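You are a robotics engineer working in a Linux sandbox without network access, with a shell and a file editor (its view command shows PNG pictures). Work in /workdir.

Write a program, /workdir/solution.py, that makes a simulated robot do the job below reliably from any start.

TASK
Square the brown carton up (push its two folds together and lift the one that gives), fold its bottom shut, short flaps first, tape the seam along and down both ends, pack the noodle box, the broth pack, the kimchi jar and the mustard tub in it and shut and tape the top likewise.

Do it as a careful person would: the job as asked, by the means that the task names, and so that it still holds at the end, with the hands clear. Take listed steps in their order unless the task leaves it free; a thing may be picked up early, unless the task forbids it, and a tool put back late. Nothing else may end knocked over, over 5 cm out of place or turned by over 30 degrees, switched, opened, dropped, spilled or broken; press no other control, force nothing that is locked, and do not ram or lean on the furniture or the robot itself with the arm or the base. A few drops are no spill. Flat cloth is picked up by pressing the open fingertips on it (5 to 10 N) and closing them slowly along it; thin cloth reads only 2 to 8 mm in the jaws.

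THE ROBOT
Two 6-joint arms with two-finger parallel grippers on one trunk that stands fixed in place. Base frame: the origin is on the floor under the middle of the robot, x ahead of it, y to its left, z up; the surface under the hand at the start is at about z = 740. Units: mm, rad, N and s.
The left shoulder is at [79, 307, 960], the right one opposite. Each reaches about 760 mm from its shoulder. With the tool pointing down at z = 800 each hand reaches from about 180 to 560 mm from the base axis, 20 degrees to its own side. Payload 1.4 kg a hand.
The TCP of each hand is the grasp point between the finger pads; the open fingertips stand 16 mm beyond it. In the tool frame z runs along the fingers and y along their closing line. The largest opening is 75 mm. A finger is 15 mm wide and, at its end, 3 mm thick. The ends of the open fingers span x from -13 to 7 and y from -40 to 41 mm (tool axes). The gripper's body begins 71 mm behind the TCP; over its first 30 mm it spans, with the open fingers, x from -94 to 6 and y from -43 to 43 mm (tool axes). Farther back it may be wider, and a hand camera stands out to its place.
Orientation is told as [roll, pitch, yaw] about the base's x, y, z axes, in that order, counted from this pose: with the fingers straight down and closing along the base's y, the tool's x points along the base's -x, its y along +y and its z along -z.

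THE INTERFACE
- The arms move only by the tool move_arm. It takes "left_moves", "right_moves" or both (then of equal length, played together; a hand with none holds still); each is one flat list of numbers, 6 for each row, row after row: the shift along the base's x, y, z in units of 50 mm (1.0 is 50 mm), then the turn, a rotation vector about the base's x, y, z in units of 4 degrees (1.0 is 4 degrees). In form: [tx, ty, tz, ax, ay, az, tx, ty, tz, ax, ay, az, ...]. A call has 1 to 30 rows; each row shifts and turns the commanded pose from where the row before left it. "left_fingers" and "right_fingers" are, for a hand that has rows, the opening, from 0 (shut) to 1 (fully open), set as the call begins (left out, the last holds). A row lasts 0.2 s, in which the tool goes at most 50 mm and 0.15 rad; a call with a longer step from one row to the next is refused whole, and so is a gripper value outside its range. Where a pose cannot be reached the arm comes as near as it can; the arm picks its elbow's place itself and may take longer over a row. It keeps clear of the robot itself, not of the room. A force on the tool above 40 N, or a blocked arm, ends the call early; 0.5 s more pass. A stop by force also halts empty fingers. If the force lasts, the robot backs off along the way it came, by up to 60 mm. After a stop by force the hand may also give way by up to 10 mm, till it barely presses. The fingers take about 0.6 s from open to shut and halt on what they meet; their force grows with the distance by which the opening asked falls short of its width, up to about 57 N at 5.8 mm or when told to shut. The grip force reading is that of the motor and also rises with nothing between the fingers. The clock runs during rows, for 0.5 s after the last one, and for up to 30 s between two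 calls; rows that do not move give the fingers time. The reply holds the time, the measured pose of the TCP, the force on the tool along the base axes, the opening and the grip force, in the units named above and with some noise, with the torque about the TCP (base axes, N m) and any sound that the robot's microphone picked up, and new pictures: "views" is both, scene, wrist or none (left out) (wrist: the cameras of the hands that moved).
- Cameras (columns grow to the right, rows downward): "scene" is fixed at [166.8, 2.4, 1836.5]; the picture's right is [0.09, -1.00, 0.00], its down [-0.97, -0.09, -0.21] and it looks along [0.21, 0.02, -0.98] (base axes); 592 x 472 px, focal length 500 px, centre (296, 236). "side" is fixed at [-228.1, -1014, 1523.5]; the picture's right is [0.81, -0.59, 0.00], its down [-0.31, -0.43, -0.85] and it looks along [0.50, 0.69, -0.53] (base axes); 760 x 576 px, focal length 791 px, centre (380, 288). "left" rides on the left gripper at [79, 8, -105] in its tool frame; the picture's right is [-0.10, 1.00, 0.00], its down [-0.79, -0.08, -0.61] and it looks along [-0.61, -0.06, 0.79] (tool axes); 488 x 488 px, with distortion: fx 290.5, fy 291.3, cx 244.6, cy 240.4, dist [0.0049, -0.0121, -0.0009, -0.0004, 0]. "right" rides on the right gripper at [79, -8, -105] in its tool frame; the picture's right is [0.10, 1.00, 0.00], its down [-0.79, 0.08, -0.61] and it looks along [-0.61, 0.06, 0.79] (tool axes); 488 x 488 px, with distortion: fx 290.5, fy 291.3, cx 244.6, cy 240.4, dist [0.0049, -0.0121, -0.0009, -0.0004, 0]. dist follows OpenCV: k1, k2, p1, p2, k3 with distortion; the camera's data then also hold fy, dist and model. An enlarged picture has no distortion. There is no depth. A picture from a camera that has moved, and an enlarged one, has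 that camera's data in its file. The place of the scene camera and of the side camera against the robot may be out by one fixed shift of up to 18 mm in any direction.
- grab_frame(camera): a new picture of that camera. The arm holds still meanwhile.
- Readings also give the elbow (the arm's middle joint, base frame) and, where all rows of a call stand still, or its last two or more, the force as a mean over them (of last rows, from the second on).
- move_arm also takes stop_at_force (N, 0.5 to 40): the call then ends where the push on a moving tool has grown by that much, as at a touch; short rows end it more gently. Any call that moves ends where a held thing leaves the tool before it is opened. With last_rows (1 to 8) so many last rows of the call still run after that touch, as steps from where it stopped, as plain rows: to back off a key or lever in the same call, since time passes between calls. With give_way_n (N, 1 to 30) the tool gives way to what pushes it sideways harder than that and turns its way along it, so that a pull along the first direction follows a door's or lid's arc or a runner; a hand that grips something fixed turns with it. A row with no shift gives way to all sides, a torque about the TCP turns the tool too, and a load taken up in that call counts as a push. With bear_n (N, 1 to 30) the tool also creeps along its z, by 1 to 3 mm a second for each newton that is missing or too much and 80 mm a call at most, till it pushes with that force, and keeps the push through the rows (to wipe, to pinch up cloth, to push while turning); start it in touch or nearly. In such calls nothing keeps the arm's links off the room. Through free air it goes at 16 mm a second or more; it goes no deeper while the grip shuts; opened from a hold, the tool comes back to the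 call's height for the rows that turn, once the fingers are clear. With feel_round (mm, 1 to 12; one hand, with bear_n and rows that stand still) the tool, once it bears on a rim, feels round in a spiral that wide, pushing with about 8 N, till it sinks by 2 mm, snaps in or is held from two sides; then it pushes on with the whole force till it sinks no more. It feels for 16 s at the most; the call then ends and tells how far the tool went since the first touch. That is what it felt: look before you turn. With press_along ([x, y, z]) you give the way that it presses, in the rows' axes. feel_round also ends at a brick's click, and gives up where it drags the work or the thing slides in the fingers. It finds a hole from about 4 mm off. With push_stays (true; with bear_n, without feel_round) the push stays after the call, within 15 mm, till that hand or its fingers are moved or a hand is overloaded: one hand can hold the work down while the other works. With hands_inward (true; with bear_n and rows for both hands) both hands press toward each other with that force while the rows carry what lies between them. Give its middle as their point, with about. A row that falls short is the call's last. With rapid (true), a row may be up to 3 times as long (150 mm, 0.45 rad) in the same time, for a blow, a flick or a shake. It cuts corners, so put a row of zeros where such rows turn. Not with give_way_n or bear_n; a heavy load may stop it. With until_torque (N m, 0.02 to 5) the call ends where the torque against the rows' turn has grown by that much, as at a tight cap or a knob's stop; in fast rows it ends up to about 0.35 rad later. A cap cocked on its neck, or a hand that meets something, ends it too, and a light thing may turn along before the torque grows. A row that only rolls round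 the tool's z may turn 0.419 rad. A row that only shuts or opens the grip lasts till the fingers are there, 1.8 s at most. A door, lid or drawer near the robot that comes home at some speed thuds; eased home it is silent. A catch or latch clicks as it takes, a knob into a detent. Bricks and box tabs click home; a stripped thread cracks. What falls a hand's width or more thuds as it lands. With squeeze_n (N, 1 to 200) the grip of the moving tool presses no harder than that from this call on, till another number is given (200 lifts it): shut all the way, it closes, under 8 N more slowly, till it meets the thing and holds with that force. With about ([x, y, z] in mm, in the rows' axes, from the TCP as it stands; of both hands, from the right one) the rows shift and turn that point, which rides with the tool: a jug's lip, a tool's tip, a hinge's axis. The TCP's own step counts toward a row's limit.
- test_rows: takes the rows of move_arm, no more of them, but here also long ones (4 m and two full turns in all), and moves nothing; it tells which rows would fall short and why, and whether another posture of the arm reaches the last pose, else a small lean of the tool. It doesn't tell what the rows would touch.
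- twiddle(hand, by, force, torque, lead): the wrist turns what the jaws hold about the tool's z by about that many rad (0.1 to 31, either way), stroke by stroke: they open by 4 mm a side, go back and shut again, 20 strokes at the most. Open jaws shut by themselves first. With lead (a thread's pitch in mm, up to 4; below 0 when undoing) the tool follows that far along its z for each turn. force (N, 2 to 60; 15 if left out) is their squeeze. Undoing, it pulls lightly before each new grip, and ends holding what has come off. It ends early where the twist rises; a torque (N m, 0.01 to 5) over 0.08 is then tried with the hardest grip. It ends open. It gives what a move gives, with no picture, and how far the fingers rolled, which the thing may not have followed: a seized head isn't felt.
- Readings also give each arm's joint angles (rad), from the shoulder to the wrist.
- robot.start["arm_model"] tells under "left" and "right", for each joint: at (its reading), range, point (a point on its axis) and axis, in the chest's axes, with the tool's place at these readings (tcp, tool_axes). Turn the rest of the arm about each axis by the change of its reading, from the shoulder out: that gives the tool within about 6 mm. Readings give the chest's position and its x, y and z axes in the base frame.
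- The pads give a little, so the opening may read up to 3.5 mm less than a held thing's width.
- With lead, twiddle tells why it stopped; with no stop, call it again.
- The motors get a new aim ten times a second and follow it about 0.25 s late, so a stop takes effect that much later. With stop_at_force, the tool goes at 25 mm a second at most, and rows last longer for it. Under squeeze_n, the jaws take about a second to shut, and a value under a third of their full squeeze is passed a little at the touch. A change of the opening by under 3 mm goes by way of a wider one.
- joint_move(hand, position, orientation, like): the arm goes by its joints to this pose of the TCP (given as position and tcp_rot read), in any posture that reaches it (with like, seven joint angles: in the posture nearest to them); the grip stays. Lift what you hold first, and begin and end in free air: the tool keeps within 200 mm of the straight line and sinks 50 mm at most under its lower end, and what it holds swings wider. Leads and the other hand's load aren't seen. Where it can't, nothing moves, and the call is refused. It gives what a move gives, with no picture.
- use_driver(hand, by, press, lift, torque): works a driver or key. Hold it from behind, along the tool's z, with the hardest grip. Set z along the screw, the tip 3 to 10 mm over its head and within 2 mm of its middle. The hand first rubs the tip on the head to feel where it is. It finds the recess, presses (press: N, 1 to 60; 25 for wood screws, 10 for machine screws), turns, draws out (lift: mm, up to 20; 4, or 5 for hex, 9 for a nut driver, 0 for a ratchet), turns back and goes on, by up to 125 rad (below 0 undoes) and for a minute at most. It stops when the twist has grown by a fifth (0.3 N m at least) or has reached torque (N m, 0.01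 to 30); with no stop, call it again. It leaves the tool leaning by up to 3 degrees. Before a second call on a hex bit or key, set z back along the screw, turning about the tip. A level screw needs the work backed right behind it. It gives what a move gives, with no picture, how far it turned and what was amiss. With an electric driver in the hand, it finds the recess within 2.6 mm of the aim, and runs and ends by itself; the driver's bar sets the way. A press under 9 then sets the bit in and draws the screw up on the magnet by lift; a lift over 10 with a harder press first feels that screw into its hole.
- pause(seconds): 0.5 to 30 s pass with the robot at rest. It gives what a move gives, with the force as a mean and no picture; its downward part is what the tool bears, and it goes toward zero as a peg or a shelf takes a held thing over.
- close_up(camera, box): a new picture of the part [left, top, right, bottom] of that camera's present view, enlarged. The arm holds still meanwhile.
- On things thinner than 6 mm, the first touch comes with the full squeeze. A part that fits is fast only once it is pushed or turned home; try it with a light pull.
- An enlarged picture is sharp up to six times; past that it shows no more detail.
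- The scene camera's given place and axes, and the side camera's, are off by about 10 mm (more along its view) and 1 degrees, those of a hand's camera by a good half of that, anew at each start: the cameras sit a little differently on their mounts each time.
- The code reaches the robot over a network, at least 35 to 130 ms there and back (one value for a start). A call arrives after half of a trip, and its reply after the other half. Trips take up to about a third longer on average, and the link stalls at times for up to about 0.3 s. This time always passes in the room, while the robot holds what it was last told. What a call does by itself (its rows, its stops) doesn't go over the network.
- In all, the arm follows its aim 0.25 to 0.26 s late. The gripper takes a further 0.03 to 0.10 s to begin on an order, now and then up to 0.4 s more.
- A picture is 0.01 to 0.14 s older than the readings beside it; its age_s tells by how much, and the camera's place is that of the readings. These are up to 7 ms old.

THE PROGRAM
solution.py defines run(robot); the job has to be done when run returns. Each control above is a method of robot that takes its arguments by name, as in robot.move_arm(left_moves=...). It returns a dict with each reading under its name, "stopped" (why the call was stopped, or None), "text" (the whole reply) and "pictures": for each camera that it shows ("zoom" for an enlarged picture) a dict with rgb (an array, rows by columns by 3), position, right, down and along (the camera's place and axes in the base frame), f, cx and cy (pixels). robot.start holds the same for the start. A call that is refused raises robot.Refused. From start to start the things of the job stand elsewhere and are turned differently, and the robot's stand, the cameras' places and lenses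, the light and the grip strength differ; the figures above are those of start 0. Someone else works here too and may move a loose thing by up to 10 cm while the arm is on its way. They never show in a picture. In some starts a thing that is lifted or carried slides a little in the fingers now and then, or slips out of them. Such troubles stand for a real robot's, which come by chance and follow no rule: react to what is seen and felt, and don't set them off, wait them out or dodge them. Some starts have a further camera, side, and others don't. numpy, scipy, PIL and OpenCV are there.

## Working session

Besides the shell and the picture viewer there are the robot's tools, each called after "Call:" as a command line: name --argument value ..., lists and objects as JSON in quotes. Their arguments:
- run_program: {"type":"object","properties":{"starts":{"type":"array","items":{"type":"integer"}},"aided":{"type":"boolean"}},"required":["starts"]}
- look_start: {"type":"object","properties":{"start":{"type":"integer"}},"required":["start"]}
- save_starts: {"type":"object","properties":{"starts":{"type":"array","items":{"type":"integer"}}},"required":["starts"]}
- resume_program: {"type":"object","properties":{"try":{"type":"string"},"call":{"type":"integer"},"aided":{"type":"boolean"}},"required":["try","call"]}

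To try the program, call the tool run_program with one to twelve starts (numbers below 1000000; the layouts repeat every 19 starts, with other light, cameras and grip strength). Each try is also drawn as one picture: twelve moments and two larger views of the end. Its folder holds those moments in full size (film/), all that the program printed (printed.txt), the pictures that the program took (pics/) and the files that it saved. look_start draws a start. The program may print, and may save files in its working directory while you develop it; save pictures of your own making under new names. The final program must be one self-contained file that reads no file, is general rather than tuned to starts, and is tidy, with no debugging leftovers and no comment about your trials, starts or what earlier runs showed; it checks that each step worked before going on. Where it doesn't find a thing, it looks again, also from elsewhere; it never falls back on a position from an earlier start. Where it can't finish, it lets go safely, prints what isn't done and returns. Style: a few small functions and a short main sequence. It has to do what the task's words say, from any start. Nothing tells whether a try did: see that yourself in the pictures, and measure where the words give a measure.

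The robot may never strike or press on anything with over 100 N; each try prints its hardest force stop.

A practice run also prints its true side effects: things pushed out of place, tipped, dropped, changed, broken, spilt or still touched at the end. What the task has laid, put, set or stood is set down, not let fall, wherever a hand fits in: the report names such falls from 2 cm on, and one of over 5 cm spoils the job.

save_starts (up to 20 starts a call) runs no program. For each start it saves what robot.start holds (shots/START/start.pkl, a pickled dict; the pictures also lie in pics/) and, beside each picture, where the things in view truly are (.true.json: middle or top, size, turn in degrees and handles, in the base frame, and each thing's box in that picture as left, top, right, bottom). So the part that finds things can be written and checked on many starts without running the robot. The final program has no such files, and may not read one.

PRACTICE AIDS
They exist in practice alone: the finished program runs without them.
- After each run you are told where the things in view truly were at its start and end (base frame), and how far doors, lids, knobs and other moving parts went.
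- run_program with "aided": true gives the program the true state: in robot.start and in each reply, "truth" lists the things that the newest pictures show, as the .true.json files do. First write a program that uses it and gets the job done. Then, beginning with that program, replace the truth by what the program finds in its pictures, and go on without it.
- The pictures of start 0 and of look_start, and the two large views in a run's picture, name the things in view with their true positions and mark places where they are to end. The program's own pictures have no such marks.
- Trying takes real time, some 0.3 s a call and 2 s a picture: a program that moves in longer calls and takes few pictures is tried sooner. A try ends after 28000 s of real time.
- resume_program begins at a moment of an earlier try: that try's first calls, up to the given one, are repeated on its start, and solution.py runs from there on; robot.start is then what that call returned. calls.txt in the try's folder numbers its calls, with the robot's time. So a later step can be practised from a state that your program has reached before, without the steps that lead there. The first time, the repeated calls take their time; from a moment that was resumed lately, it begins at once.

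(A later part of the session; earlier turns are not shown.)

```bash
cd /workdir; cat src/motion.py
```

```text
class Hand:
    """One arm. Its joints are springs, so it is aimed past where it is to be by what its loads bend it.

    An aim is a pair of the TCP's position and axes; p and R are the last one given.
    """

    def __init__(self, rig, side):
        self.rig, self.side, self.sign = rig, side, 1 if side == 'left' else -1
        self.weight, self.centre, self.mount = 0.0, TCP, ZERO
        self.holds = self.source = None
        self.rest = chain(side, vec(self.sign * 1.1, -0.25, 1.65, 1.35, 0, 0))[1]
        self.sync()

    def read(self, name):
        return np.array(self.rig.last[self.side + '_' + name], float)

    @property
    def axes(self):
        return Rotation.from_euler('xyz', self.read('tcp_rot')).as_matrix() @ DOWN

    @property
    def width(self):
        return float(self.read('grip_width'))

    @property
    def parked(self):
        return norm(self.p - self.rest[0]) < 5

    def where(self, point=TIP):
        return self.read('position') + self.axes @ point

    def outward(self, P):
        return unit((P - SHOULDER[self.side]) * (1, 1, 0))

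    def reaches(self, P, R, point=TIP):
        return slack(self.side, P - R @ point, R) > 0.06

    def leaned(self, P, R, point=TIP):
        """Axes R, leaned outward as far as it takes to reach P with them."""
        choices = (turn(np.cross(self.outward(P), Z), lean) @ R for lean in range(0, 60, 3))
        return next((Q for Q in choices if self.reaches(P, Q, point)), R)

    def pose(self, P, R, push=ZERO, point=TIP):
        """The aim that brings a point of the tool to P, with axes R, while it pushes there with this force."""
        bend = np.zeros(6)
        for _ in range(2):
            q = posture(self.side, P, R, point, bend)
            hinges, (p, Q) = chain(self.side, q)
            forces = [(P, push), (p + Q @ self.centre, self.weight * Z)]
            bend = vec(*[sum(axis @ np.cross(at - place, f) for at, f in forces) for axis, place in hinges]) / STIFFNESS
        return chain(self.side, q + bend)[1]

    def line(self, A, B, R, point=TIP):
        """The aims on the straight way from A to B."""
        return [self.pose(P, self.leaned(P, R, point), point=point) for P in np.linspace(A, B, 2 + int(norm(B - A) / 40))]

    def swing(self, goal, start=None):
        """The aims on the way to a goal when each joint turns evenly."""
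        a, b = joints(self.side, *(start or (self.p, self.R))), joints(self.side, *goal)
        steps = 1 + int(abs(b - a).max() / 0.25)
        return [chain(self.side, a + (b - a) * k / steps)[1] for k in range(1, steps)] + [goal]

    def rise(self, height, point=TIP):
        """The aims straight up to a height."""
        here = self.where(point)
        return self.line(here, vec(*here[:2], height), self.axes, point)[1:] if here[2] < height - 5 else [(self.p, self.R)]

    def route(self, P, R, height, point=TIP):
        """The aims up to a height, across and down to P."""
        up, down = self.rise(height, point), self.line(vec(*P[:2], max(height, P[2])), P, R, point)
        return up + self.swing(down[0], up[-1]) + down[1:]

    def sync(self):
        """Work the aim out from the readings; right only where the tool touches nothing."""
        self.p, self.R = self.pose(self.where(TCP), self.axes, point=TCP)

    def go(self, *aims, jaws=None, **options):
        return self.rig.play({self: list(aims)}, {self: jaws}, **options)

    def shift(self, d, **options):
        return self.go((self.p + d, self.R), **options)

    def leave(self, d, **options):
        """Go by d into free air."""
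        self.shift(d, **options)
        self.sync()

    def settle(self, P, R, point=TIP):
        """Bring a point of the free tool closely to P."""
        self.go(self.pose(P, R, point=point), speed=80)
        self.sync()
        self.go(self.pose(P, R, point=point), speed=60)

    def touch(self, d, force):
        """Feel along d; True where the tool seemed to meet something."""
        return not self.shift(d, speed=15, stop_at_force=force)

    def lower(self, drop, force, **options):
        """Creep down till the tool presses with a force, which it must within a drop; gives where its tip then is."""
        heights = [self.where()[2]]
        while len(heights) < 2 or heights[-2] - heights[-1] > force:
            check(heights[0] - heights[-1] < drop, 'the %s hand met nothing under it' % self.side)
            self.grip(None, 9, bear_n=force, press_along=DOWNWARD, **options)
            heights.append(self.where()[2])
        self.sync()
        return self.where()

    def bear(self, P, R, push, point=TIP, tries=6):
        """From P on, go the way of a push until something takes it; gives where the point then is."""
        way = unit(push)
        for _ in range(tries):
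            p, Q = self.pose(P, R, push, point)
            self.go((p, Q), speed=50)
            free, F = self.pose(P, R, point=point)
            gone, give = (self.where(point) - P) @ way, (p + Q @ point - free - F @ point) @ way
            if gone < 0.35 * give:
                return self.where(point)
            P = P + gone * way
        raise Failed('the %s hand did not meet the carton' % self.side)

    def grip(self, jaws, rows=4, **options):
        self.go(*[(self.p, self.R)] * rows, jaws=jaws, **options)


class Rig:
    """Both arms, and what the robot has heard."""

    def __init__(self, robot):
        self.robot, self.last, self.heard = robot, robot.start, []
        self.hands = self.left, self.right = Hand(self, 'left'), Hand(self, 'right')

    def play(self, paths, jaws=None, speed=220.0, spin=38.0, **options):
        """Take the hands through their aims together (mm/s, degrees/s). False where a touch ended it."""
        tracks, call = self.tracks(paths, speed, spin), dict(options)
        for hand, track in tracks.items():
            call[hand.side + '_moves'] = [float(v) for (p0, R0), (p1, R1) in zip(track, track[1:31])
                                          for v in np.r_[(p1 - p0) / 50, rotvec(R1 @ R0.T) / (4 * RAD)]]
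            if jaws and jaws.get(hand) is not None:
                call[hand.side + '_fingers'] = min(jaws[hand] / OPENING, 1.0)
        self.last = self.robot.move_arm(**call)
        self.heard += ' '.join(line for line in self.last['text'].split('\n') if 'heard' in line).replace(',', ' ').split()
        if self.last['stopped']:
            for hand in tracks:
                hand.sync()
            check('stop_at_force' in options, self.last['stopped'])
            return False
        short = {m[1]: (int(m[2]), float(m[3])) for m in re.finditer(r'(\w+) hand out of reach.*?row (\d+).*?short by ([\d.]+) mm', self.last['text'])}
        row = min([30, len(track) - 1] + [row for row, _ in short.values()])
        for hand, track in tracks.items():
            (p0, R0), (p1, R1) = track[row - 1:row + 1]
            back = min(short.get(hand.side, (0, 0))[1] / max(norm(p1 - p0), 1), 1)
            hand.p, hand.R = p1 + back * (p0 - p1), cv2.Rodrigues(back * rotvec(R0 @ R1.T))[0] @ R1
        ended = row == len(track) - 1
        check(all(miss < (6 if ended else 60) for _, miss in short.values()), 'a pose was out of reach')
        return ended or self.play({hand: track[row + 1:] for hand, track in tracks.items()}, jaws, speed * 1.01, spin * 1.01, **options)

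    @staticmethod
    def tracks(paths, speed, spin):
        """The aims of each hand, row by row."""
        tracks = {hand: [(hand.p, hand.R)] for hand in paths}
        for k in range(max(map(len, paths.values()))):
            legs = {hand: (tracks[hand][-1], nearest(hand.side, *path[min(k, len(path) - 1)])) for hand, path in paths.items()}
            seconds = max(max(norm(p1 - p0) / speed, norm(rotvec(R1 @ R0.T)) / (spin * RAD)) for (p0, R0), (p1, R1) in legs.values())
            shares = np.linspace(0, 1, 1 + max(1, int(np.ceil(seconds / 0.2))))[1:]
            for hand, ((p0, R0), (p1, R1)) in legs.items():
                w = rotvec(R1 @ R0.T)
                tracks[hand] += [nearest(hand.side, p0 + (p1 - p0) * t, cv2.Rodrigues(w * t)[0] @ R0) for t in shares]
        return tracks

    def both(self, aim_of, *steps, **options):
        """Take both hands through the aims that a function gives for each hand and step."""
        self.play({hand: [aim_of(hand, *step) for step in steps] for hand in self.hands}, **options)

    def gather(self, aim_of, step, left, right):
        """Swing both hands to such an aim, with their jaws open this wide."""
        self.play({hand: hand.swing(aim_of(hand, *step)) for hand in self.hands}, {self.left: left, self.right: right})

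    def squeeze(self, aim_of, first, steps, force, speed):
        """Press the fingertips toward each other at a first step, and keep up that force through the others."""
        self.both(aim_of, (*first, 24, 0))
        self.both(aim_of, (*first, 0, 0), (*first, 0, force), speed=40)
        self.both(aim_of, *[(*step, 0, force) for step in [first] * 8 + steps], speed=speed, bear_n=force, hands_inward=True)
        self.both(aim_of, (*steps[-1], 0, 0), (*steps[-1], 30, 0), speed=50)
        for hand in self.hands:
            hand.sync()

    def park(self, *hands):
        """Swing hands, or else both, to their sides, out of the scene camera's view of the table."""
        away = {hand: hand.swing(hand.rest) for hand in hands or self.hands if not hand.parked}
        if away:
            self.play(away)

    def picture(self, camera):
        return self.robot.grab_frame(camera=camera)['pictures'][camera]
```

```bash
cd /workdir; cat src/kin.py; cat src/vision.py
```

```text
"""Square up, fold, tape, pack and shut a carton with two arms.

Millimetres, newtons and degrees in the robot's base frame; joint angles are in radians.
"""
import re
from itertools import product

import cv2
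import numpy as np
from scipy.ndimage import binary_fill_holes, distance_transform_edt, uniform_filter1d
from scipy.optimize import least_squares
from scipy.spatial.transform import Rotation

TABLE = 740.0
X, Y, Z = np.eye(3)
ZERO = np.zeros(3)
DOWN, DOWNWARD = np.diag([-1.0, 1.0, -1.0]), [0, 0, -1]
RAD = np.pi / 180


class Failed(Exception):
    """A step of the job did not work."""


def check(condition, complaint):
    if not condition:
        raise Failed(complaint)


# ---------------------------------------------------------------- geometry

def vec(*a):
    return np.array(a, float)


def norm(v):
    return np.linalg.norm(v)


def unit(v):
    return np.asarray(v, float) / norm(v)


def sin(deg):
    return np.sin(deg * RAD)


def cos(deg):
    return np.cos(deg * RAD)


def azimuth_of(v):
    return np.arctan2(v[1], v[0]) / RAD


def turn(axis, deg):
    return cv2.Rodrigues(unit(axis) * deg * RAD)[0]


def rotvec(R):
    return Rotation.from_matrix(R).as_rotvec()


def aim(z, x):
    """Tool axes with the fingers along z and the camera's side toward x."""
    z = unit(z)
    x = unit(x - np.dot(x, z) * z)
    return np.column_stack([x, np.cross(z, x), z])


def slant(toward, by, ahead=X, then=0):
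    """Straight down, leaned toward one level direction and then about it toward another."""
    return sin(by) * toward + cos(by) * (sin(then) * ahead - cos(then) * Z)


def block(length, width, height, at=ZERO):
    return np.array(list(product((-length / 2, length / 2), (-width / 2, width / 2), (0, height)))) + at


def drum(width, height, at=ZERO):
    return np.array([(width / 2 * cos(a), width / 2 * sin(a), z) for a in range(0, 360, 15) for z in (0, height)]) + at


class Frame:
    """Where something stands: a point under its middle and the azimuth of its length."""

    def __init__(self, x, y, azimuth=0.0, z=TABLE):
        self.origin, self.azimuth = vec(x, y, z), azimuth
        self.axes = turn(Z, azimuth)
        self.along, self.across = self.axes[:, 0], self.axes[:, 1]

    def at(self, a=0, b=0, z=0):
        return self.origin + self.axes @ vec(a, b, z)

    def world(self, points):
        return self.origin + points @ self.axes.T

    def local(self, points):
        return (points - self.origin) @ self.axes

    def moved(self, a=0, b=0, z=0, by=0):
        x, y, z = self.at(a, b, z)
        return Frame(x, y, self.azimuth + by, z)

    def facing(self, azimuth, period=180):
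        """The same, counted the way round that is nearest to an azimuth."""
        return self.moved(by=period * round((azimuth - self.azimuth) / period))

    def toward(self, other, share):
        return self.moved(*share * self.local(other.origin), by=share * (other.azimuth - self.azimuth))

    def distance(self, other):
        return norm((other.origin - self.origin)[:2])


class Zone:
    """An upright block of space, with its corners rounded by a margin."""

    def __init__(self, frame, length, width, height=500, margin=0):
        self.frame, self.half, self.height, self.margin = frame, vec(length, width) / 2, height, margin

    def gap(self, points):
        local = self.frame.local(points)
        beside = np.linalg.norm(np.maximum(abs(local[:, :2]) - self.half, 0), axis=1) - self.margin
        return np.hypot(np.maximum(beside, 0), np.maximum(local[:, 2] - self.height, 0)).min()


# ---------------------------------------------------------------- the arms

SHOULDER = {'left': vec(60, 300, 960), 'right': vec(60, -300, 960)}
LINKS = [(Z, 20 * X), (Y, 264 * Z), (Y, 252.2 * Z), (Y, 73.9 * Z), (X, ZERO), (Z, vec(44, 0, 166.3))]
LIMITS = np.array([[-2.5, 2.5], [-1.536, 2.06], [0.21, 2.814], [-1.296, 1.776], [-1.536, 1.536], [-2.06, 2.06]])
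STIFFNESS = vec(400, 400, 400, 13, 10.5, 10) * 1000
TCP, TIP = ZERO, vec(-3, 0, 16)
OPENING = 75.0


def chain(side, q):
    """Axis and place of each joint, and the tool's pose, at these joint angles."""
    p, R, hinges = SHOULDER[side], np.eye(3), []
    for (axis, link), angle in zip(LINKS, q):
        hinges.append((R @ axis, p))
        R = R @ turn(axis, angle / RAD)
        p = p + R @ link
    return hinges, (p, R)


def joints(side, p, R):
    """The six joint angles for a tool pose, elbow up; the arm is stretched where the pose is too far."""
    upper, fore, wrist = (link[2] for _, link in LINKS[1:4])
    w = p - R @ LINKS[5][1] - SHOULDER[side]
    L = turn(Z, -azimuth_of(w)) @ R
    pitch = np.arctan2(L[0, 2], L[2, 2]) % (2 * np.pi)
    r = np.hypot(w[0], w[1]) - LINKS[0][1][0] - wrist * np.sin(pitch)
    h = w[2] - wrist * np.cos(pitch)
    bend = np.arccos(np.clip((r * r + h * h - upper ** 2 - fore ** 2) / (2 * upper * fore), -1, 1))
    lift = np.arctan2(r, h) - np.arctan2(fore * np.sin(bend), upper + fore * np.cos(bend))
    across = vec(np.cos(pitch), 0, -np.sin(pitch))
    roll = np.arctan2(-across @ L[:, 1], across @ L[:, 0])
    return vec(azimuth_of(w) * RAD, lift, bend, pitch - lift - bend, -np.arcsin(L[1, 2]), roll)


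def slack(side, p, R):
    """How far (rad) the tightest joint is from its end at this pose; below 0: out of reach."""
    q = joints(side, p, R)
    return min((q - LIMITS[:, 0]).min(), (LIMITS[:, 1] - q).min())


def posture(side, P, R, point=TIP, bend=np.zeros(6), margin=0.05):
    """Joint angles that bring a point of the tool to P and leave room for a bend, with axes as near to R as they can be."""
    low, high = LIMITS[:, 0] + margin - np.minimum(bend, 0), LIMITS[:, 1] - margin - np.maximum(bend, 0)
    q = joints(side, P - R @ point, R)

    def miss(q):
        p, Q = chain(side, q)[1]
        return np.r_[p + Q @ point - P, 30 * rotvec(Q @ R.T)]

    return q if np.all((low <= q) & (q <= high)) else least_squares(miss, np.clip(q, low, high), bounds=(low, high), ftol=1e-3).x


def nearest(side, p, R):
    """A pose, or where it is out of reach one near it that is not."""
    return (p, R) if slack(side, p, R) > 0.02 else chain(side, posture(side, p + R @ TIP, R, margin=0.02))[1]


# ---------------------------------------------------------------- seeing

class Shape:
    """How a thing looks: its convex parts, the turn after which they look the same, its own colour and
    that colour's share of it, and the colours inside and outside its outline."""

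    def __init__(self, parts, period, colour, share, inside='thing', outside='table'):
        self.parts, self.period, self.colour, self.share = parts, period, colour, share
        self.inside, self.outside = inside, outside
        self.size = np.ptp(np.vstack(parts), axis=0)


class View:
    """A picture with its camera, sorted by colour."""

    def __init__(self, picture, shift=ZERO):
        self.origin = picture['position'] + shift
        self.axes = np.column_stack([picture[k] for k in ('right', 'down', 'along')])
        self.lens = np.array([[picture['f'], 0, picture['cx']], [0, picture.get('fy', picture['f']), picture['cy']], Z])
        rgb = picture['rgb']
        if picture.get('dist') is not None:
            rgb = cv2.undistort(rgb, self.lens, np.array(picture['dist'], float))
        r, g, b = np.log(cv2.GaussianBlur(rgb.astype(np.float32), (0, 0), 0.7) + 12).transpose(2, 0, 1)
        green, warm, light = g - (r + b) / 2, (r - b) / 2, (r + g + b) / 3
        white = (abs(green) < 0.04) & (abs(warm) < 0.12) & (light > 4)
        if white.mean() > 0.003:
            warm = warm - np.median(warm[white])
        table = (green > 0.1) & (abs(warm) < 0.1)
        light = light - (np.median(light[table]) if table.mean() > 0.01 else np.percentile(light, 70))
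        table = (green - warm > np.interp(light, (-1, 0, 0.3), (0.1, 0.075, 0.04))) & (green + warm > 0.03) & (abs(warm) < 0.15)
        dark = (light < -0.35) & ~table & (abs(warm) < 0.13) & (green > -0.1)
        red = (green < -0.12) & (warm > 0.15)
        brown = (warm > 0.12) & (green > -0.06) & (green < 0.16) & ~table
        grey = (light < 0.1) & ~table & (abs(warm) < 0.1) & (green > -0.1)
        masks = {'table': table, 'dark': dark, 'light': ~dark, 'thing': ~table & ~dark, 'grey': grey, 'not grey': ~grey,
                 'red': red, 'not red': ~red & ~dark, 'brown': brown, 'not brown': ~brown,
                 'pale': (light > -0.1) & ~table & (abs(warm - 0.03) < 0.12) & (green > -0.05),
                 'tape': (warm > 0.25) & (green > 0.08) & (green < 0.62 * warm),
                 'blue': warm < -0.17, 'yellow': (green > 0.16) & (warm > 0.2)}
        self.masks = {name: mask.astype(np.float32) for name, mask in masks.items()}

    def project(self, P):
        seen = (P - self.origin) @ self.axes @ self.lens.T
        return seen[..., :2] / np.maximum(seen[..., 2:], 1)

    def sample(self, mask, pixels):
        return cv2.remap(self.masks[mask], pixels.astype(np.float32), None, cv2.INTER_LINEAR)

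    def outline(self, parts):
        """Points along the common outline of convex parts, and the way out at each in the picture."""
        points, normals, hulls = [], [], []
        for part in parts:
            pixels = self.project(part).astype(np.float32)
            hull = cv2.convexHull(pixels, returnPoints=False).ravel()
            hulls.append(pixels[hull])
            for i, j in zip(hull, np.roll(hull, -1)):
                step = pixels[j] - pixels[i]
                count = int(np.clip(norm(step) / 3, 1, 60))
                points += [part[i] + (part[j] - part[i]) * (k + 0.5) / count for k in range(count)]
                normals += [unit((step[1], -step[0]))] * count
        points, normals = np.array(points), np.array(normals)
        outer = [all(cv2.pointPolygonTest(hull, tuple(pixel), False) < 0 for hull in hulls) for pixel in self.project(points) + 3 * normals]
        return points[outer], normals[outer]

    def ignore(self, decoys):
        """Leave out pixels that are brown without the carton, and count what brown card encloses as carton."""
        card = np.maximum(self.masks['brown'], self.masks['tape']) * ~decoys
        card = binary_fill_holes(cv2.morphologyEx(card, cv2.MORPH_CLOSE, np.ones((5, 5)))) | decoys
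        self.masks['brown'], self.masks['not brown'] = (card & ~decoys).astype(np.float32), (~card).astype(np.float32)

    def edges(self, pixels, normals, reach, inside, outside):
        """How far out from each pixel the inside gives way to the outside, and whether it does."""
        steps = np.arange(-reach - 4, reach + 4.1, 0.5)
        lines = pixels[:, None] + steps[:, None] * normals[:, None]
        inner, outer = (uniform_filter1d(self.sample(mask, lines), 5) for mask in (inside, outside))
        score = inner[:, :-12] * outer[:, 12:] * (1 - 0.25 * abs(steps[6:-6]) / reach)
        best = steps[6:-6][score.argmax(1)]
        weight = score ** 4 * (abs(steps[6:-6] - best[:, None]) < 4) + 1e-9
        return weight @ steps[6:-6] / weight.sum(1), score.max(1) > 0.5

    def fit(self, parts, origin, axes, spread, reach, inside, outside):
        """Shift and turn a model till its outline lies on edges; spread: how far (mm, degrees) it may be off.
        Gives its origin, its axes and the share of its outline that was found."""
        def posed(points, x):
            return origin + x[:3] + (points - origin) @ Rotation.from_rotvec(x[3:] * RAD).as_matrix().T

        parts, x = [origin + part @ axes.T for part in parts], np.zeros(6)
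        pixel = norm(origin - self.origin) / self.lens[0, 0]
        for share in (1, 1, 0.6, 0.4, 0.25, 0.15, 0.1):
            points, normals = self.outline([posed(part, x) for part in parts])
            pixels = self.project(points)
            width = max(3.0, round(share * reach / pixel))
            gaps, found = self.edges(pixels, normals, width, inside, outside)
            points = origin + (points - origin - x[:3]) @ Rotation.from_rotvec(x[3:] * RAD).as_matrix()
            slopes = np.column_stack([((self.project(posed(points, x + d)) - pixels) * normals).sum(1) for d in np.eye(6)])
            step, prior = np.zeros(6), np.diag(30 / np.square(spread))
            for _ in range(4):
                weights = found / (1 + np.square((gaps - slopes @ step) / (0.4 * width)))
                step = np.linalg.solve(slopes.T * weights @ slopes + prior, slopes.T @ (weights * gaps) - prior @ x)
            x = x + step
        visible = np.mean(sum(self.sample(mask, pixels[:, None]) for mask in (inside, outside)) > 0.5)
        support = np.mean(found & (abs(gaps - slopes @ step) < max(1.5, 2.5 / pixel))) / max(visible, 0.75)
        return origin + x[:3], Rotation.from_rotvec(x[3:] * RAD).as_matrix() @ axes, support

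    def guesses(self, shape, near, radius):
        """The likeliest places of a shape within a radius, with their scores, from a map of the picture at its height."""
        cell = max(3.0, shape.size[:2].min() / 25)
        extent = int(np.linalg.norm(np.vstack(shape.parts)[:, :2], axis=1).max() / cell) + 6
        span = np.arange(-int(radius / cell) - extent, int(radius / cell) + extent + 1) * cell
        grid = np.stack(np.broadcast_arrays(near[0] + span, near[1] + span[:, None], TABLE + 0.7 * shape.size[2]), -1)
        maps = [self.sample(name, self.project(grid)) for name in (shape.colour, shape.inside, shape.outside)]
        azimuths, scores = np.arange(0, shape.period, 10), []
        for azimuth in azimuths:
            body = np.zeros((2 * extent + 1,) * 2, np.float32)
            for part in shape.parts:
                corners = np.round((part @ turn(Z, azimuth).T)[:, :2] / cell + extent).astype(np.int32)
                cv2.fillConvexPoly(body, cv2.convexHull(corners), 1)
            rim = cv2.dilate(body, np.ones((9, 9))) - cv2.dilate(body, np.ones((3, 3)))
            colour, filled, free = (cv2.filter2D(m, -1, kernel / kernel.sum()) for m, kernel in zip(maps, (body, body, rim)))
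            scores.append(np.minimum(colour / shape.share, 1) * filled ** 2 * (0.2 + free))
        best, guesses = np.max(scores, 0) * (np.hypot(span, span[:, None]) <= radius), []
        while best.max() > 0.15 and len(guesses) < 3:
            i, j = np.unravel_index(best.argmax(), best.shape)
            guesses.append((Frame(*grid[i, j, :2], azimuths[np.argmax([s[i, j] for s in scores])]), float(best[i, j])))
            cv2.circle(best, (int(j), int(i)), extent // 2, 0, -1)
        return guesses

    def match(self, shape, guess, depth, tilt):
        """The place near a guess where a shape fits, and the share of its outline found there."""
        spread, top = vec(30, 30, depth, tilt, tilt, 15), shape.size[2]
        origin, axes, support = self.fit(shape.parts, guess.origin, guess.axes, spread, 12 + top / 8, shape.inside, shape.outside)
        x, y, z = origin + top * (axes[:, 2] - Z)
        return Frame(x, y, azimuth_of(axes[:, 0]), z), support

    def misfit(self, shape, place):
        """How wide (pixels) the border is, on average, in which a shape at a place and the picture differ."""
        body = np.zeros_like(self.masks[shape.inside])
        for part in shape.parts:
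            cv2.fillConvexPoly(body, cv2.convexHull(np.round(16 * self.project(place.world(part))).astype(np.int32)), 1, shift=4)
        round_it = cv2.dilate(body, np.ones((61, 61))) - body
        return (body * self.masks[shape.outside] + round_it * self.masks[shape.inside]).sum() / (4 * np.sqrt(body.sum() + 1))

    def find(self, shape, near, radius, depth=1, tilt=0.01):
        """Where a shape stands, or None; depth and tilt: how far the table may seem out of place."""
        guesses = self.guesses(shape, near.origin, radius)
        guesses += [(guess.moved(by=near.azimuth - guess.azimuth), score) for guess, score in guesses[:1] if shape.period > 1]
        matches = [(*self.match(shape, guess, depth, tilt), score) for guess, score in guesses]
        frame, support, _ = max(matches, key=lambda m: m[1] * m[2], default=(None, 0, 0))
        return frame.facing(near.azimuth, shape.period) if support > 0.3 else None
```

```bash
cd /workdir; cat src/scene.py; cat src/goods.py
```

```text
LONG, SHORT, WALL, FLAP, CARD = 220.0, 150.0, 112.0, 75.0, 3.5
OUTER_LONG, OUTER_SHORT = LONG + 2 * CARD, SHORT + 2 * CARD
UPRIGHT, UPTURNED = WALL + CARD, WALL + FLAP


def sheared(parts, way, angles):
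    """One state of the carton: its shapes when it is out of square by these angles."""
    return [Shape([part + np.outer(part @ way, X) * np.tan(deg * RAD) for part in parts], 180, 'brown', 0.8, 'brown', 'not brown')
            for deg in angles]


def lying(height):
    """The carton on its side; height: from its far end to the hinges of the flaps at its near end."""
    return sheared([block(OUTER_LONG, height + FLAP, OUTER_SHORT)], -Z, (-3, 1, 5, 10))


def standing(height):
    return sheared([block(OUTER_LONG, OUTER_SHORT, height)], Y, (-3, 0, 3, 6, 9, 13))


def folded(height, *angles):
    """The carton with its short flaps in and its far and near long flap bent in by these angles."""
    flaps = [np.array([(a, side * (OUTER_SHORT / 2 - r * sin(deg)), height + r * cos(deg))
                       for a in (-OUTER_LONG / 2, OUTER_LONG / 2) for r in (0, FLAP)]) for side, deg in zip((-1, 1), angles)]
    return sheared([block(OUTER_LONG, OUTER_SHORT, height), *flaps], Y, (-3, 2, 7))


def finger(side, width):
    """The end of a finger, in the tool's frame."""
    ends = ((5, 17, 2.5), (-7, 17, 2.5), (5, -10, 7.5), (-31, -10, 7.5), (5, -24, 12.5), (-44, -24, 12.5))
    return np.array([(x, side * (width / 2 + y), z) for x, z, thick in ends for y in (0, thick)])


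FLAT, = sheared([block(365, 261, 9)], Z, [0])
GROCERIES = {'noodle box': Shape([block(150, 48, 34)], 180, 'pale', 0.6),
             'broth pack': Shape([block(56, 40, 64)], 180, 'blue', 0.5),
             'kimchi jar': Shape([drum(54, 60)], 1, 'red', 0.15),
             'mustard tub': Shape([drum(46, 40)], 1, 'yellow', 0.15)}
GUN = Shape([block(129, 21, 26, vec(7.5, 0, 16)), drum(72, 1, vec(130, 26, 54))], 360, 'red', 0.7, 'red', 'not red')
DROOP = vec(9, -8, 0)  # how far the tips of level hands hang back from their readings
PLATFORM = Zone(Frame(10, 0), 300, 860, 120)
MAP = np.stack(np.broadcast_arrays(np.arange(0, 900, 5.0)[:, None], np.arange(-750, 650, 5.0), TABLE), -1)


def fingertip_offset(view, poses):
    """How far from these poses of the shut hands a picture shows their fingertips."""
    tips = np.vstack([finger(-1, 0), finger(1, 0)])
    points, normals = view.outline([p + tips @ R.T for p, R in poses])

    def contrast(offset):
        pixels, step = view.project(points + offset)[:, None], 2 * normals[:, None]
        return np.mean(view.sample('grey', pixels - step) * view.sample('not grey', pixels + step))

    rough = max((vec(x, y, 0) for x, y in product(range(-48, 49, 3), repeat=2)), key=contrast)
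    fits = [view.fit([tips], p + rough, R, vec(15, 15, 0.01, 0.01, 0.01, 3), 12, 'grey', 'not grey') for p, R in poses]
    offsets = [seen - p for (seen, _, support), (p, _) in zip(fits, poses) if support > 0.4]
    check(offsets, 'the fingertips are not in sight')
    return np.mean(offsets, 0)


class Scene:
    """What the cameras have shown: the groceries still on the table, the carton, and where there is bare table."""

    def __init__(self, rig):
        self.rig, self.shift, self.view = rig, ZERO, None
        self.things = dict.fromkeys(GROCERIES)
        self.carton, self.state, self.shape = Frame(400, -200, 90), [FLAT], FLAT
        self.bare = np.zeros(MAP.shape[:2], bool)
        self.leaflet = self.edge = self.station = self.decoys = self.room = self.gun = None

    def look(self):
        """A new picture from the scene camera, with the arms out of the way."""
        self.rig.park()
        self.view = View(self.rig.picture('scene'), self.shift)
        if self.decoys is not None:
            self.view.ignore(self.decoys)

    def close_view(self, hand):
        """A picture from a hand's camera, which is placed by where it shows the open fingers."""
        view, p = View(self.rig.picture(hand.side)), hand.where(TCP)
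        fingers = [finger(side, hand.width) - 8 * Z for side in (-1, 1)]
        seen, _, support = view.fit(fingers, p - hand.axes @ hand.mount, hand.axes, vec(12, 12, 12, 0.01, 0.01, 0.01), 14, 'dark', 'light')
        if support > 0.48:
            hand.mount = (p - seen) @ hand.axes
        view.origin = view.origin + hand.axes @ hand.mount
        return view

    def search(self, hand, shape, places):
        """Look for a thing from above each of these places with a hand's camera."""
        for place in places:
            out = hand.outward(place.origin)
            P = SHOULDER[hand.side] + out * min((place.origin - SHOULDER[hand.side]) @ out - 40, 380)
            hand.go(*hand.route(P, aim(place.origin - P, -out), P[2]), jaws=OPENING)
            found = self.close_view(hand).find(shape, place, 200, 25, 3)
            if found:
                return Frame(*found.origin[:2], found.azimuth)
        return None

    def match_carton(self, state):
        """How badly the scene picture fits the carton in a state; and the shape and place that fit best."""
        def fitted(shape, guess):
            found, _ = self.view.match(shape, guess, 1, 0.01)
            return self.view.misfit(shape, found), shape, Frame(*found.origin[:2], found.azimuth)

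        fits, azimuth = [fitted(state[0], self.carton)], self.carton.azimuth
        if fits[0][0] > 3:
            guesses = [guess.facing(azimuth) for guess, _ in self.view.guesses(state[0], self.carton.origin, 200)]
            guesses += [guess.moved(by=azimuth - guess.azimuth) for guess in guesses[:1]]
            fits += [fitted(state[0], guess) for guess in guesses if abs(guess.azimuth - azimuth) < 65]
        place = min(fits, key=lambda fit: fit[0])[2]
        return min((fitted(shape, place) for shape in state), key=lambda fit: fit[0])

    def find_carton(self, likely=None, *others):
        """Look for the carton in its last state, or in a likely one unless another fits clearly better."""
        states = [likely or self.state, *others]
        for _ in range(2):
            self.look()
            fits = [self.match_carton(state) for state in states]
            best = int(np.argmin([fit[0] + 0.5 * (k > 0) for k, fit in enumerate(fits)]))
            if fits[best][0] < 7:
                self.state, (_, self.shape, self.carton) = states[best], fits[best]
                self.find_groceries()
                return self.carton
        raise Failed('the carton is not in any shape that it should have')

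    def find_groceries(self):
        """Note where the scene picture shows groceries and bare table; a hidden thing keeps its last place."""
        self.bare |= self.view.sample('table', self.view.project(MAP)) > 0.5
        for name, last in self.things.items():
            found = self.view.find(GROCERIES[name], last or Frame(430, 130), 150 if last else 330)
            if found and (name != 'noodle box' or self.leaflet.local(found.origin)[0] < 60):
                self.things[name] = Frame(*found.origin[:2], found.azimuth)
                self.mark_bare(GROCERIES[name], self.things[name])
        self.room = 5 * distance_transform_edt(self.bare)

    def mark_bare(self, shape, place):
        self.bare |= np.all(abs(place.local(MAP))[..., :2] < shape.size[:2] / 2 + 6, -1)

    def room_at(self, points):
        """How far these points are from the table's edge and from things that are no part of the job."""
        cells = np.round((points - MAP[0, 0])[:, :2] / 5).astype(int)
        return self.room[tuple(np.clip(cells, 0, np.array(self.bare.shape) - 1).T)].min()

    def place_camera(self):
        """Correct the scene camera's height by the flat carton's size, and its place by where it shows the fingertips."""
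        self.look()
        flat = self.view.find(FLAT, self.carton, 300, depth=40)
        check(flat, 'the flat carton is not in sight')
        self.shift = self.shift + (TABLE - flat.origin[2]) * Z

        def profile(hand, height):
            P = vec(max(flat.origin[0], 380), flat.origin[1] + 25 + 75 * hand.sign, height)
            out = hand.outward(P)
            return hand.pose(P, aim(slant(out, 68), hand.sign * np.cross(Z, out)))

        self.rig.gather(profile, [940], 0, 0)
        self.rig.both(profile, [860])
        view = View(self.rig.picture('scene'), self.shift)
        poses = [(hand.where(TCP), hand.axes) for hand in self.rig.hands]
        self.rig.both(profile, [940])
        self.shift = self.shift - fingertip_offset(view, poses) - DROOP

    def find_decoys(self):
        """Note what else than the flat carton looks brown."""
        brown = np.maximum(self.view.masks['brown'], self.view.masks['tape'])
        corners = self.view.project(self.carton.world(block(*FLAT.size + (20, 20, 0))))
        cv2.fillConvexPoly(brown, cv2.convexHull(corners.astype(np.int32)), 0)
        self.decoys = cv2.dilate(cv2.morphologyEx(brown, cv2.MORPH_OPEN, np.ones((2, 2))), np.ones((5, 5))) > 0

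    def find_limits(self):
        """Find the foot of the leaflet behind the flat carton, and the table's near edge."""
        x, y, _ = self.carton.origin
        pixels, xs, ys = self.view.project(MAP), MAP[:, 0, 0], MAP[0, :, 1]
        table = self.view.sample('table', pixels)
        ended = (uniform_filter1d(table + self.view.sample('brown', pixels), 3, axis=0) < 0.3) & (xs > x + 100)[:, None]
        right, left = (np.median(xs[ended.argmax(0)][abs(ys - y - side) < 60]) - 5 for side in (-100, 50))
        self.leaflet = Frame((left + right) / 2, y - 25, np.clip(azimuth_of((150, right - left)), -9, 9))
        beside = (table > 0.5) & (abs(ys - y) < 400)
        self.edge = self.leaflet.moved(np.percentile(self.leaflet.local(MAP[beside])[:, 0], 0.5))


# ---------------------------------------------------------------- handling the groceries

def filled(*parts):
    """The corners of convex parts and points between them."""
    return np.unique(np.vstack([(part + (part[:, None] - part) * k / 3).reshape(-1, 3) for part in parts for k in (0, 1)]), axis=0)


HAND_BODY = filled(block(102, 86, 23, vec(-47, 0, -85)), block(34, 50, 34, vec(80, 0, -139)), block(70, 70, 100, vec(-44, 0, -230)))
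OPEN_FINGERS = np.vstack([filled(finger(side, OPENING)[1::2]) for side in (-1, 1)] + [block(101, 124, 10, vec(-45, 0, -62))])
OPEN_HAND = np.vstack([HAND_BODY, OPEN_FINGERS])
GRIP_DEPTH, SQUEEZE, CARRY_HEIGHT = 19, 18, 875

# Where each thing goes: toward the robot from the carton's middle, the height of what it stands on, the azimuth
# of the hand's camera, and how deep the hand can go between the flaps. Tall things keep clear of the short flaps.
PACKING = {'noodle box': (-24, 8, -90, 37), 'broth pack': (-24, 42, -90, 37),
           'kimchi jar': (40, 4, 180, 58), 'mustard tub': (40, 64, 180, 58)}


def footprint(name, place):
    length, width, _ = GROCERIES[name].size
    if GROCERIES[name].period == 1:
        return place.world(np.vstack([drum(length * k / 2, 0)[::2] for k in range(3)]))
    return place.world(np.array([(a, b, 0) for a in np.linspace(-0.5, 0.5, 11) * length for b in np.linspace(-0.5, 0.5, 4) * width]))


def obstacles(scene, but):
    """The carton, the robot's platform and the groceries other than one."""
    zones = [PLATFORM, Zone(scene.carton, *scene.shape.size)]
    for name, place in scene.things.items():
        if name != but and place:
            length, width, height = GROCERIES[name].size
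            round_one = GROCERIES[name].period == 1
            zones.append(Zone(place, 0, 0, height, width / 2) if round_one else Zone(place, length, width, height))
    return zones


def grasps(name, leans=(0,), rolls=(0,)):
    """Ways to grip a thing from above, each as its awkwardness, the fingertips' place and the tool's axes in its frame."""
    length, _, height = GROCERIES[name].size
    step = 20 if GROCERIES[name].period == 1 else 180 if length > OPENING else 90
    return [(lean / 10 + abs(roll) / 2, (height - GRIP_DEPTH - lean / 5) * Z,
             turn(Z, azimuth) @ turn(Y, -lean) @ turn(X, roll) @ DOWN)
            for lean, roll, azimuth in product(leans, rolls, range(0, 360, step))]


def effort(scene, hand, zones, place, grasp):
    """How awkward a grasp is at a place, by its lean and by what the hand comes near; infinite where it cannot be made."""
    awkward, P, R = grasp[0], place.world(grasp[1]), place.axes @ grasp[2]
    if not hand.reaches(P, R):
        return np.inf
    points = P + (OPEN_HAND - TIP) @ R.T
    gap = min(points[:, 2].min() - TABLE, *[zone.gap(points) for zone in zones])
    behind = (scene.leaflet.local(points) @ vec(1, 0, -0.45)).max()
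    return np.inf if gap < 3 else awkward + max(15 - gap, 0) / 2 + np.clip(behind + 15, 0, 50) / 5


def packing_grasp(scene, name, place):
    """The best upright grasp of the right hand that suits the thing's place in the carton, or None."""
    zones, choices = obstacles(scene, name), grasps(name)
    if GROCERIES[name].period > 1:
        choices = choices[1::2] if name == 'broth pack' else choices
    costs = [effort(scene, scene.rig.right, zones, place, grasp) for grasp in choices]
    return choices[np.argmin(costs)] if min(costs) < 5 else None


def plan_move(scene, name, drawback):
    """A grasp of the left hand, and the best free place to which it can bring a thing with it."""
    hand, start, zones = scene.rig.left, scene.things[name], obstacles(scene, name)
    picks = [(effort(scene, hand, zones, start, grasp), grasp) for grasp in grasps(name, range(0, 51, 10), (0, -10, 10))]
    picks = sorted((pick for pick in picks if pick[0] < np.inf), key=lambda pick: pick[0])[:12]
    check(picks, 'the %s cannot be gripped where it stands' % name)
    best = (np.inf, None, None)
    spots = sorted(product(range(200, 640, 12), range(-60, 420, 12)), key=lambda spot: start.distance(Frame(*spot)))
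    for spot, by in product(spots, sorted(range(-90, 91, 15), key=abs)):
        place = Frame(*spot, start.azimuth + by)
        way = start.distance(place) / 60 + abs(by) / 60 + max(norm(place.origin[:2] - SHOULDER['left'][:2]) - 440, 0) / 20
        if way + picks[0][0] >= best[0]:
            continue
        points = footprint(name, place)
        room = min(scene.room_at(points), min(zone.gap(points) for zone in zones) - 6)
        way += drawback(place) + max(24 - room, 0) / 2 if room > 9 else np.inf
        for cost, grasp in picks:
            if way + cost < best[0]:
                cost += way + effort(scene, hand, zones, place, grasp) - grasp[0]
                best = min(best, (cost, grasp, place), key=lambda plan: plan[0])
    check(best[1], 'there is no room for the %s' % name)
    return best[1:]


def locate(scene, name):
    """Where a thing stands; if the scene camera has not seen it, the left hand goes looking."""
    if scene.things[name] is None:
        places = [Frame(x, scene.carton.origin[1] + y) for y in (260, 430) for x in (380, 560, 260)]
        scene.things[name] = scene.search(scene.rig.left, GROCERIES[name], places)
        check(scene.things[name], 'the %s is not in sight' % name)
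    return scene.things[name]


def pick_up(scene, hand, name, grasp, height):
    """Close in on a thing by the hand's camera and grip it; gives how high the table is by that hand's readings."""
    shape, place = GROCERIES[name], scene.things[name]

    def behind(distance):
        R = place.axes @ grasp[2]
        P = place.world(grasp[1]) - distance * R[:, 2]
        return P, hand.leaned(P, R)

    hand.go(*hand.route(*behind(70), height), jaws=OPENING)
    for radius, distances in ((130, (70, 32)), (25, (32, 0))):
        seen = scene.close_view(hand).find(shape, place, radius, 20, 3) or (place if radius == 25 else None)
        if not seen or seen.distance(scene.things[name]) > 35:
            scene.things[name] = seen and Frame(*seen.origin[:2], seen.azimuth)
            raise Failed('the %s is not where it was' % name)
        place = Frame(*seen.origin[:2], seen.azimuth, np.clip(seen.origin[2], TABLE - 1, TABLE + 10))
        hand.go(*[hand.pose(*behind(distance)) for distance in distances], speed=90)
    hand.grip(0, rows=7, squeeze_n=SQUEEZE)
    width = shape.size[np.argmax(abs(grasp[2][:2, 1]))]
    check(abs(hand.width - width) < 7, 'the fingers missed the %s' % name)
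    hand.holds, hand.source = name, behind(0)
    return place.origin[2]


def let_go(hand, drop, highest=np.inf):
    """Lower what a hand holds till it stands, which it should within a drop, and open the jaws a little."""
    check(hand.width > 25, 'the %s slipped out of the fingers' % hand.holds)
    check(hand.lower(drop, 4)[2] < highest, 'the %s would not go down to its place' % hand.holds)
    hand.grip(hand.width + 10, rows=3)
    hand.holds = None


def put_back(hand):
    """Set what a hand holds down where it was picked up."""
    P, R = hand.source
    hand.go(*hand.route(P + 12 * Z, R, max(hand.where()[2], TABLE + UPRIGHT + FLAP + 80)), speed=120)
    let_go(hand, 40)


def move_aside(scene, name, drawback):
    hand = scene.rig.left
    locate(scene, name)
    grasp, place = plan_move(scene, name, drawback)
    table = pick_up(scene, hand, name, grasp, CARRY_HEIGHT)
    P, R = place.world(grasp[1]) + (table - TABLE + 12) * Z, place.axes @ grasp[2]
    hand.go(*hand.route(P, R, P[2] + 70), speed=150)
    let_go(hand, 40)
    scene.things[name] = place
    hand.leave(-45 * R[:, 2], speed=100)
    hand.go(*hand.rise(CARRY_HEIGHT))
    scene.find_carton()


def clear(scene, zones, keep=()):
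    """Move the groceries that stand in these zones, if possible to where they will not be in the way again."""
    def gap(name, place, zones):
        return min(zone.gap(footprint(name, place)) for zone in zones)

    def drawback(place):
        return np.inf if gap(name, place, zones + [turning_zone(scene)]) < 10 else 4 * (gap(name, place, [handover_zone(scene)]) < 10)

    for name in sorted(scene.things, key=lambda name: -locate(scene, name).origin[1]):
        if name not in keep and gap(name, scene.things[name], zones) == 0:
            persist(scene, move_aside, name, drawback)


def turning_zone(scene):
    return Zone(scene.station, 0, 0, margin=165)


def handover_zone(scene):
    return Zone(scene.station.moved(205, 50), 90, 170)


def bring_near(scene, name):
    """Have the left hand bring a thing to where the right one can grip it for packing."""
    def drawback(place):
        return 0 if place.origin[1] < 200 and packing_grasp(scene, name, place) else np.inf

    try:
        plan_move(scene, name, drawback)
    except Failed:
        clear(scene, [handover_zone(scene)], keep=[name])
    move_aside(scene, name, drawback)


def pack(scene, name):
    """Put a thing into the carton with the right hand."""
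    if name not in scene.things:
        return
    for _ in range(2):
        if not packing_grasp(scene, name, locate(scene, name)):
            bring_near(scene, name)
    hand, box = scene.rig.right, scene.carton
    grasp, rim = packing_grasp(scene, name, scene.things[name]), TABLE + UPRIGHT + FLAP
    check(grasp, 'the right hand cannot grip the %s' % name)
    table = pick_up(scene, hand, name, grasp, rim + 35)
    across, floor, camera, deepest = PACKING[name]
    R, foot = aim(-Z, turn(Z, box.azimuth + camera - 90) @ X), TIP + grasp[1][2] * Z
    spot = box.moved(5 * (camera == -90), across, table - TABLE)
    hand.go(*hand.route(box.at(0, across / 2, UPRIGHT + 45), R, rim + 25, foot), speed=150)
    hand.go(*hand.line(spot.at(z=UPRIGHT + 40), spot.at(z=max(floor, deepest - grasp[1][2]) + 35), R, foot), speed=100)
    let_go(hand, 60, table + floor + grasp[1][2] + 24)
    del scene.things[name]
    hand.go(*hand.rise(rim + 35), speed=120)
    scene.find_carton()
```

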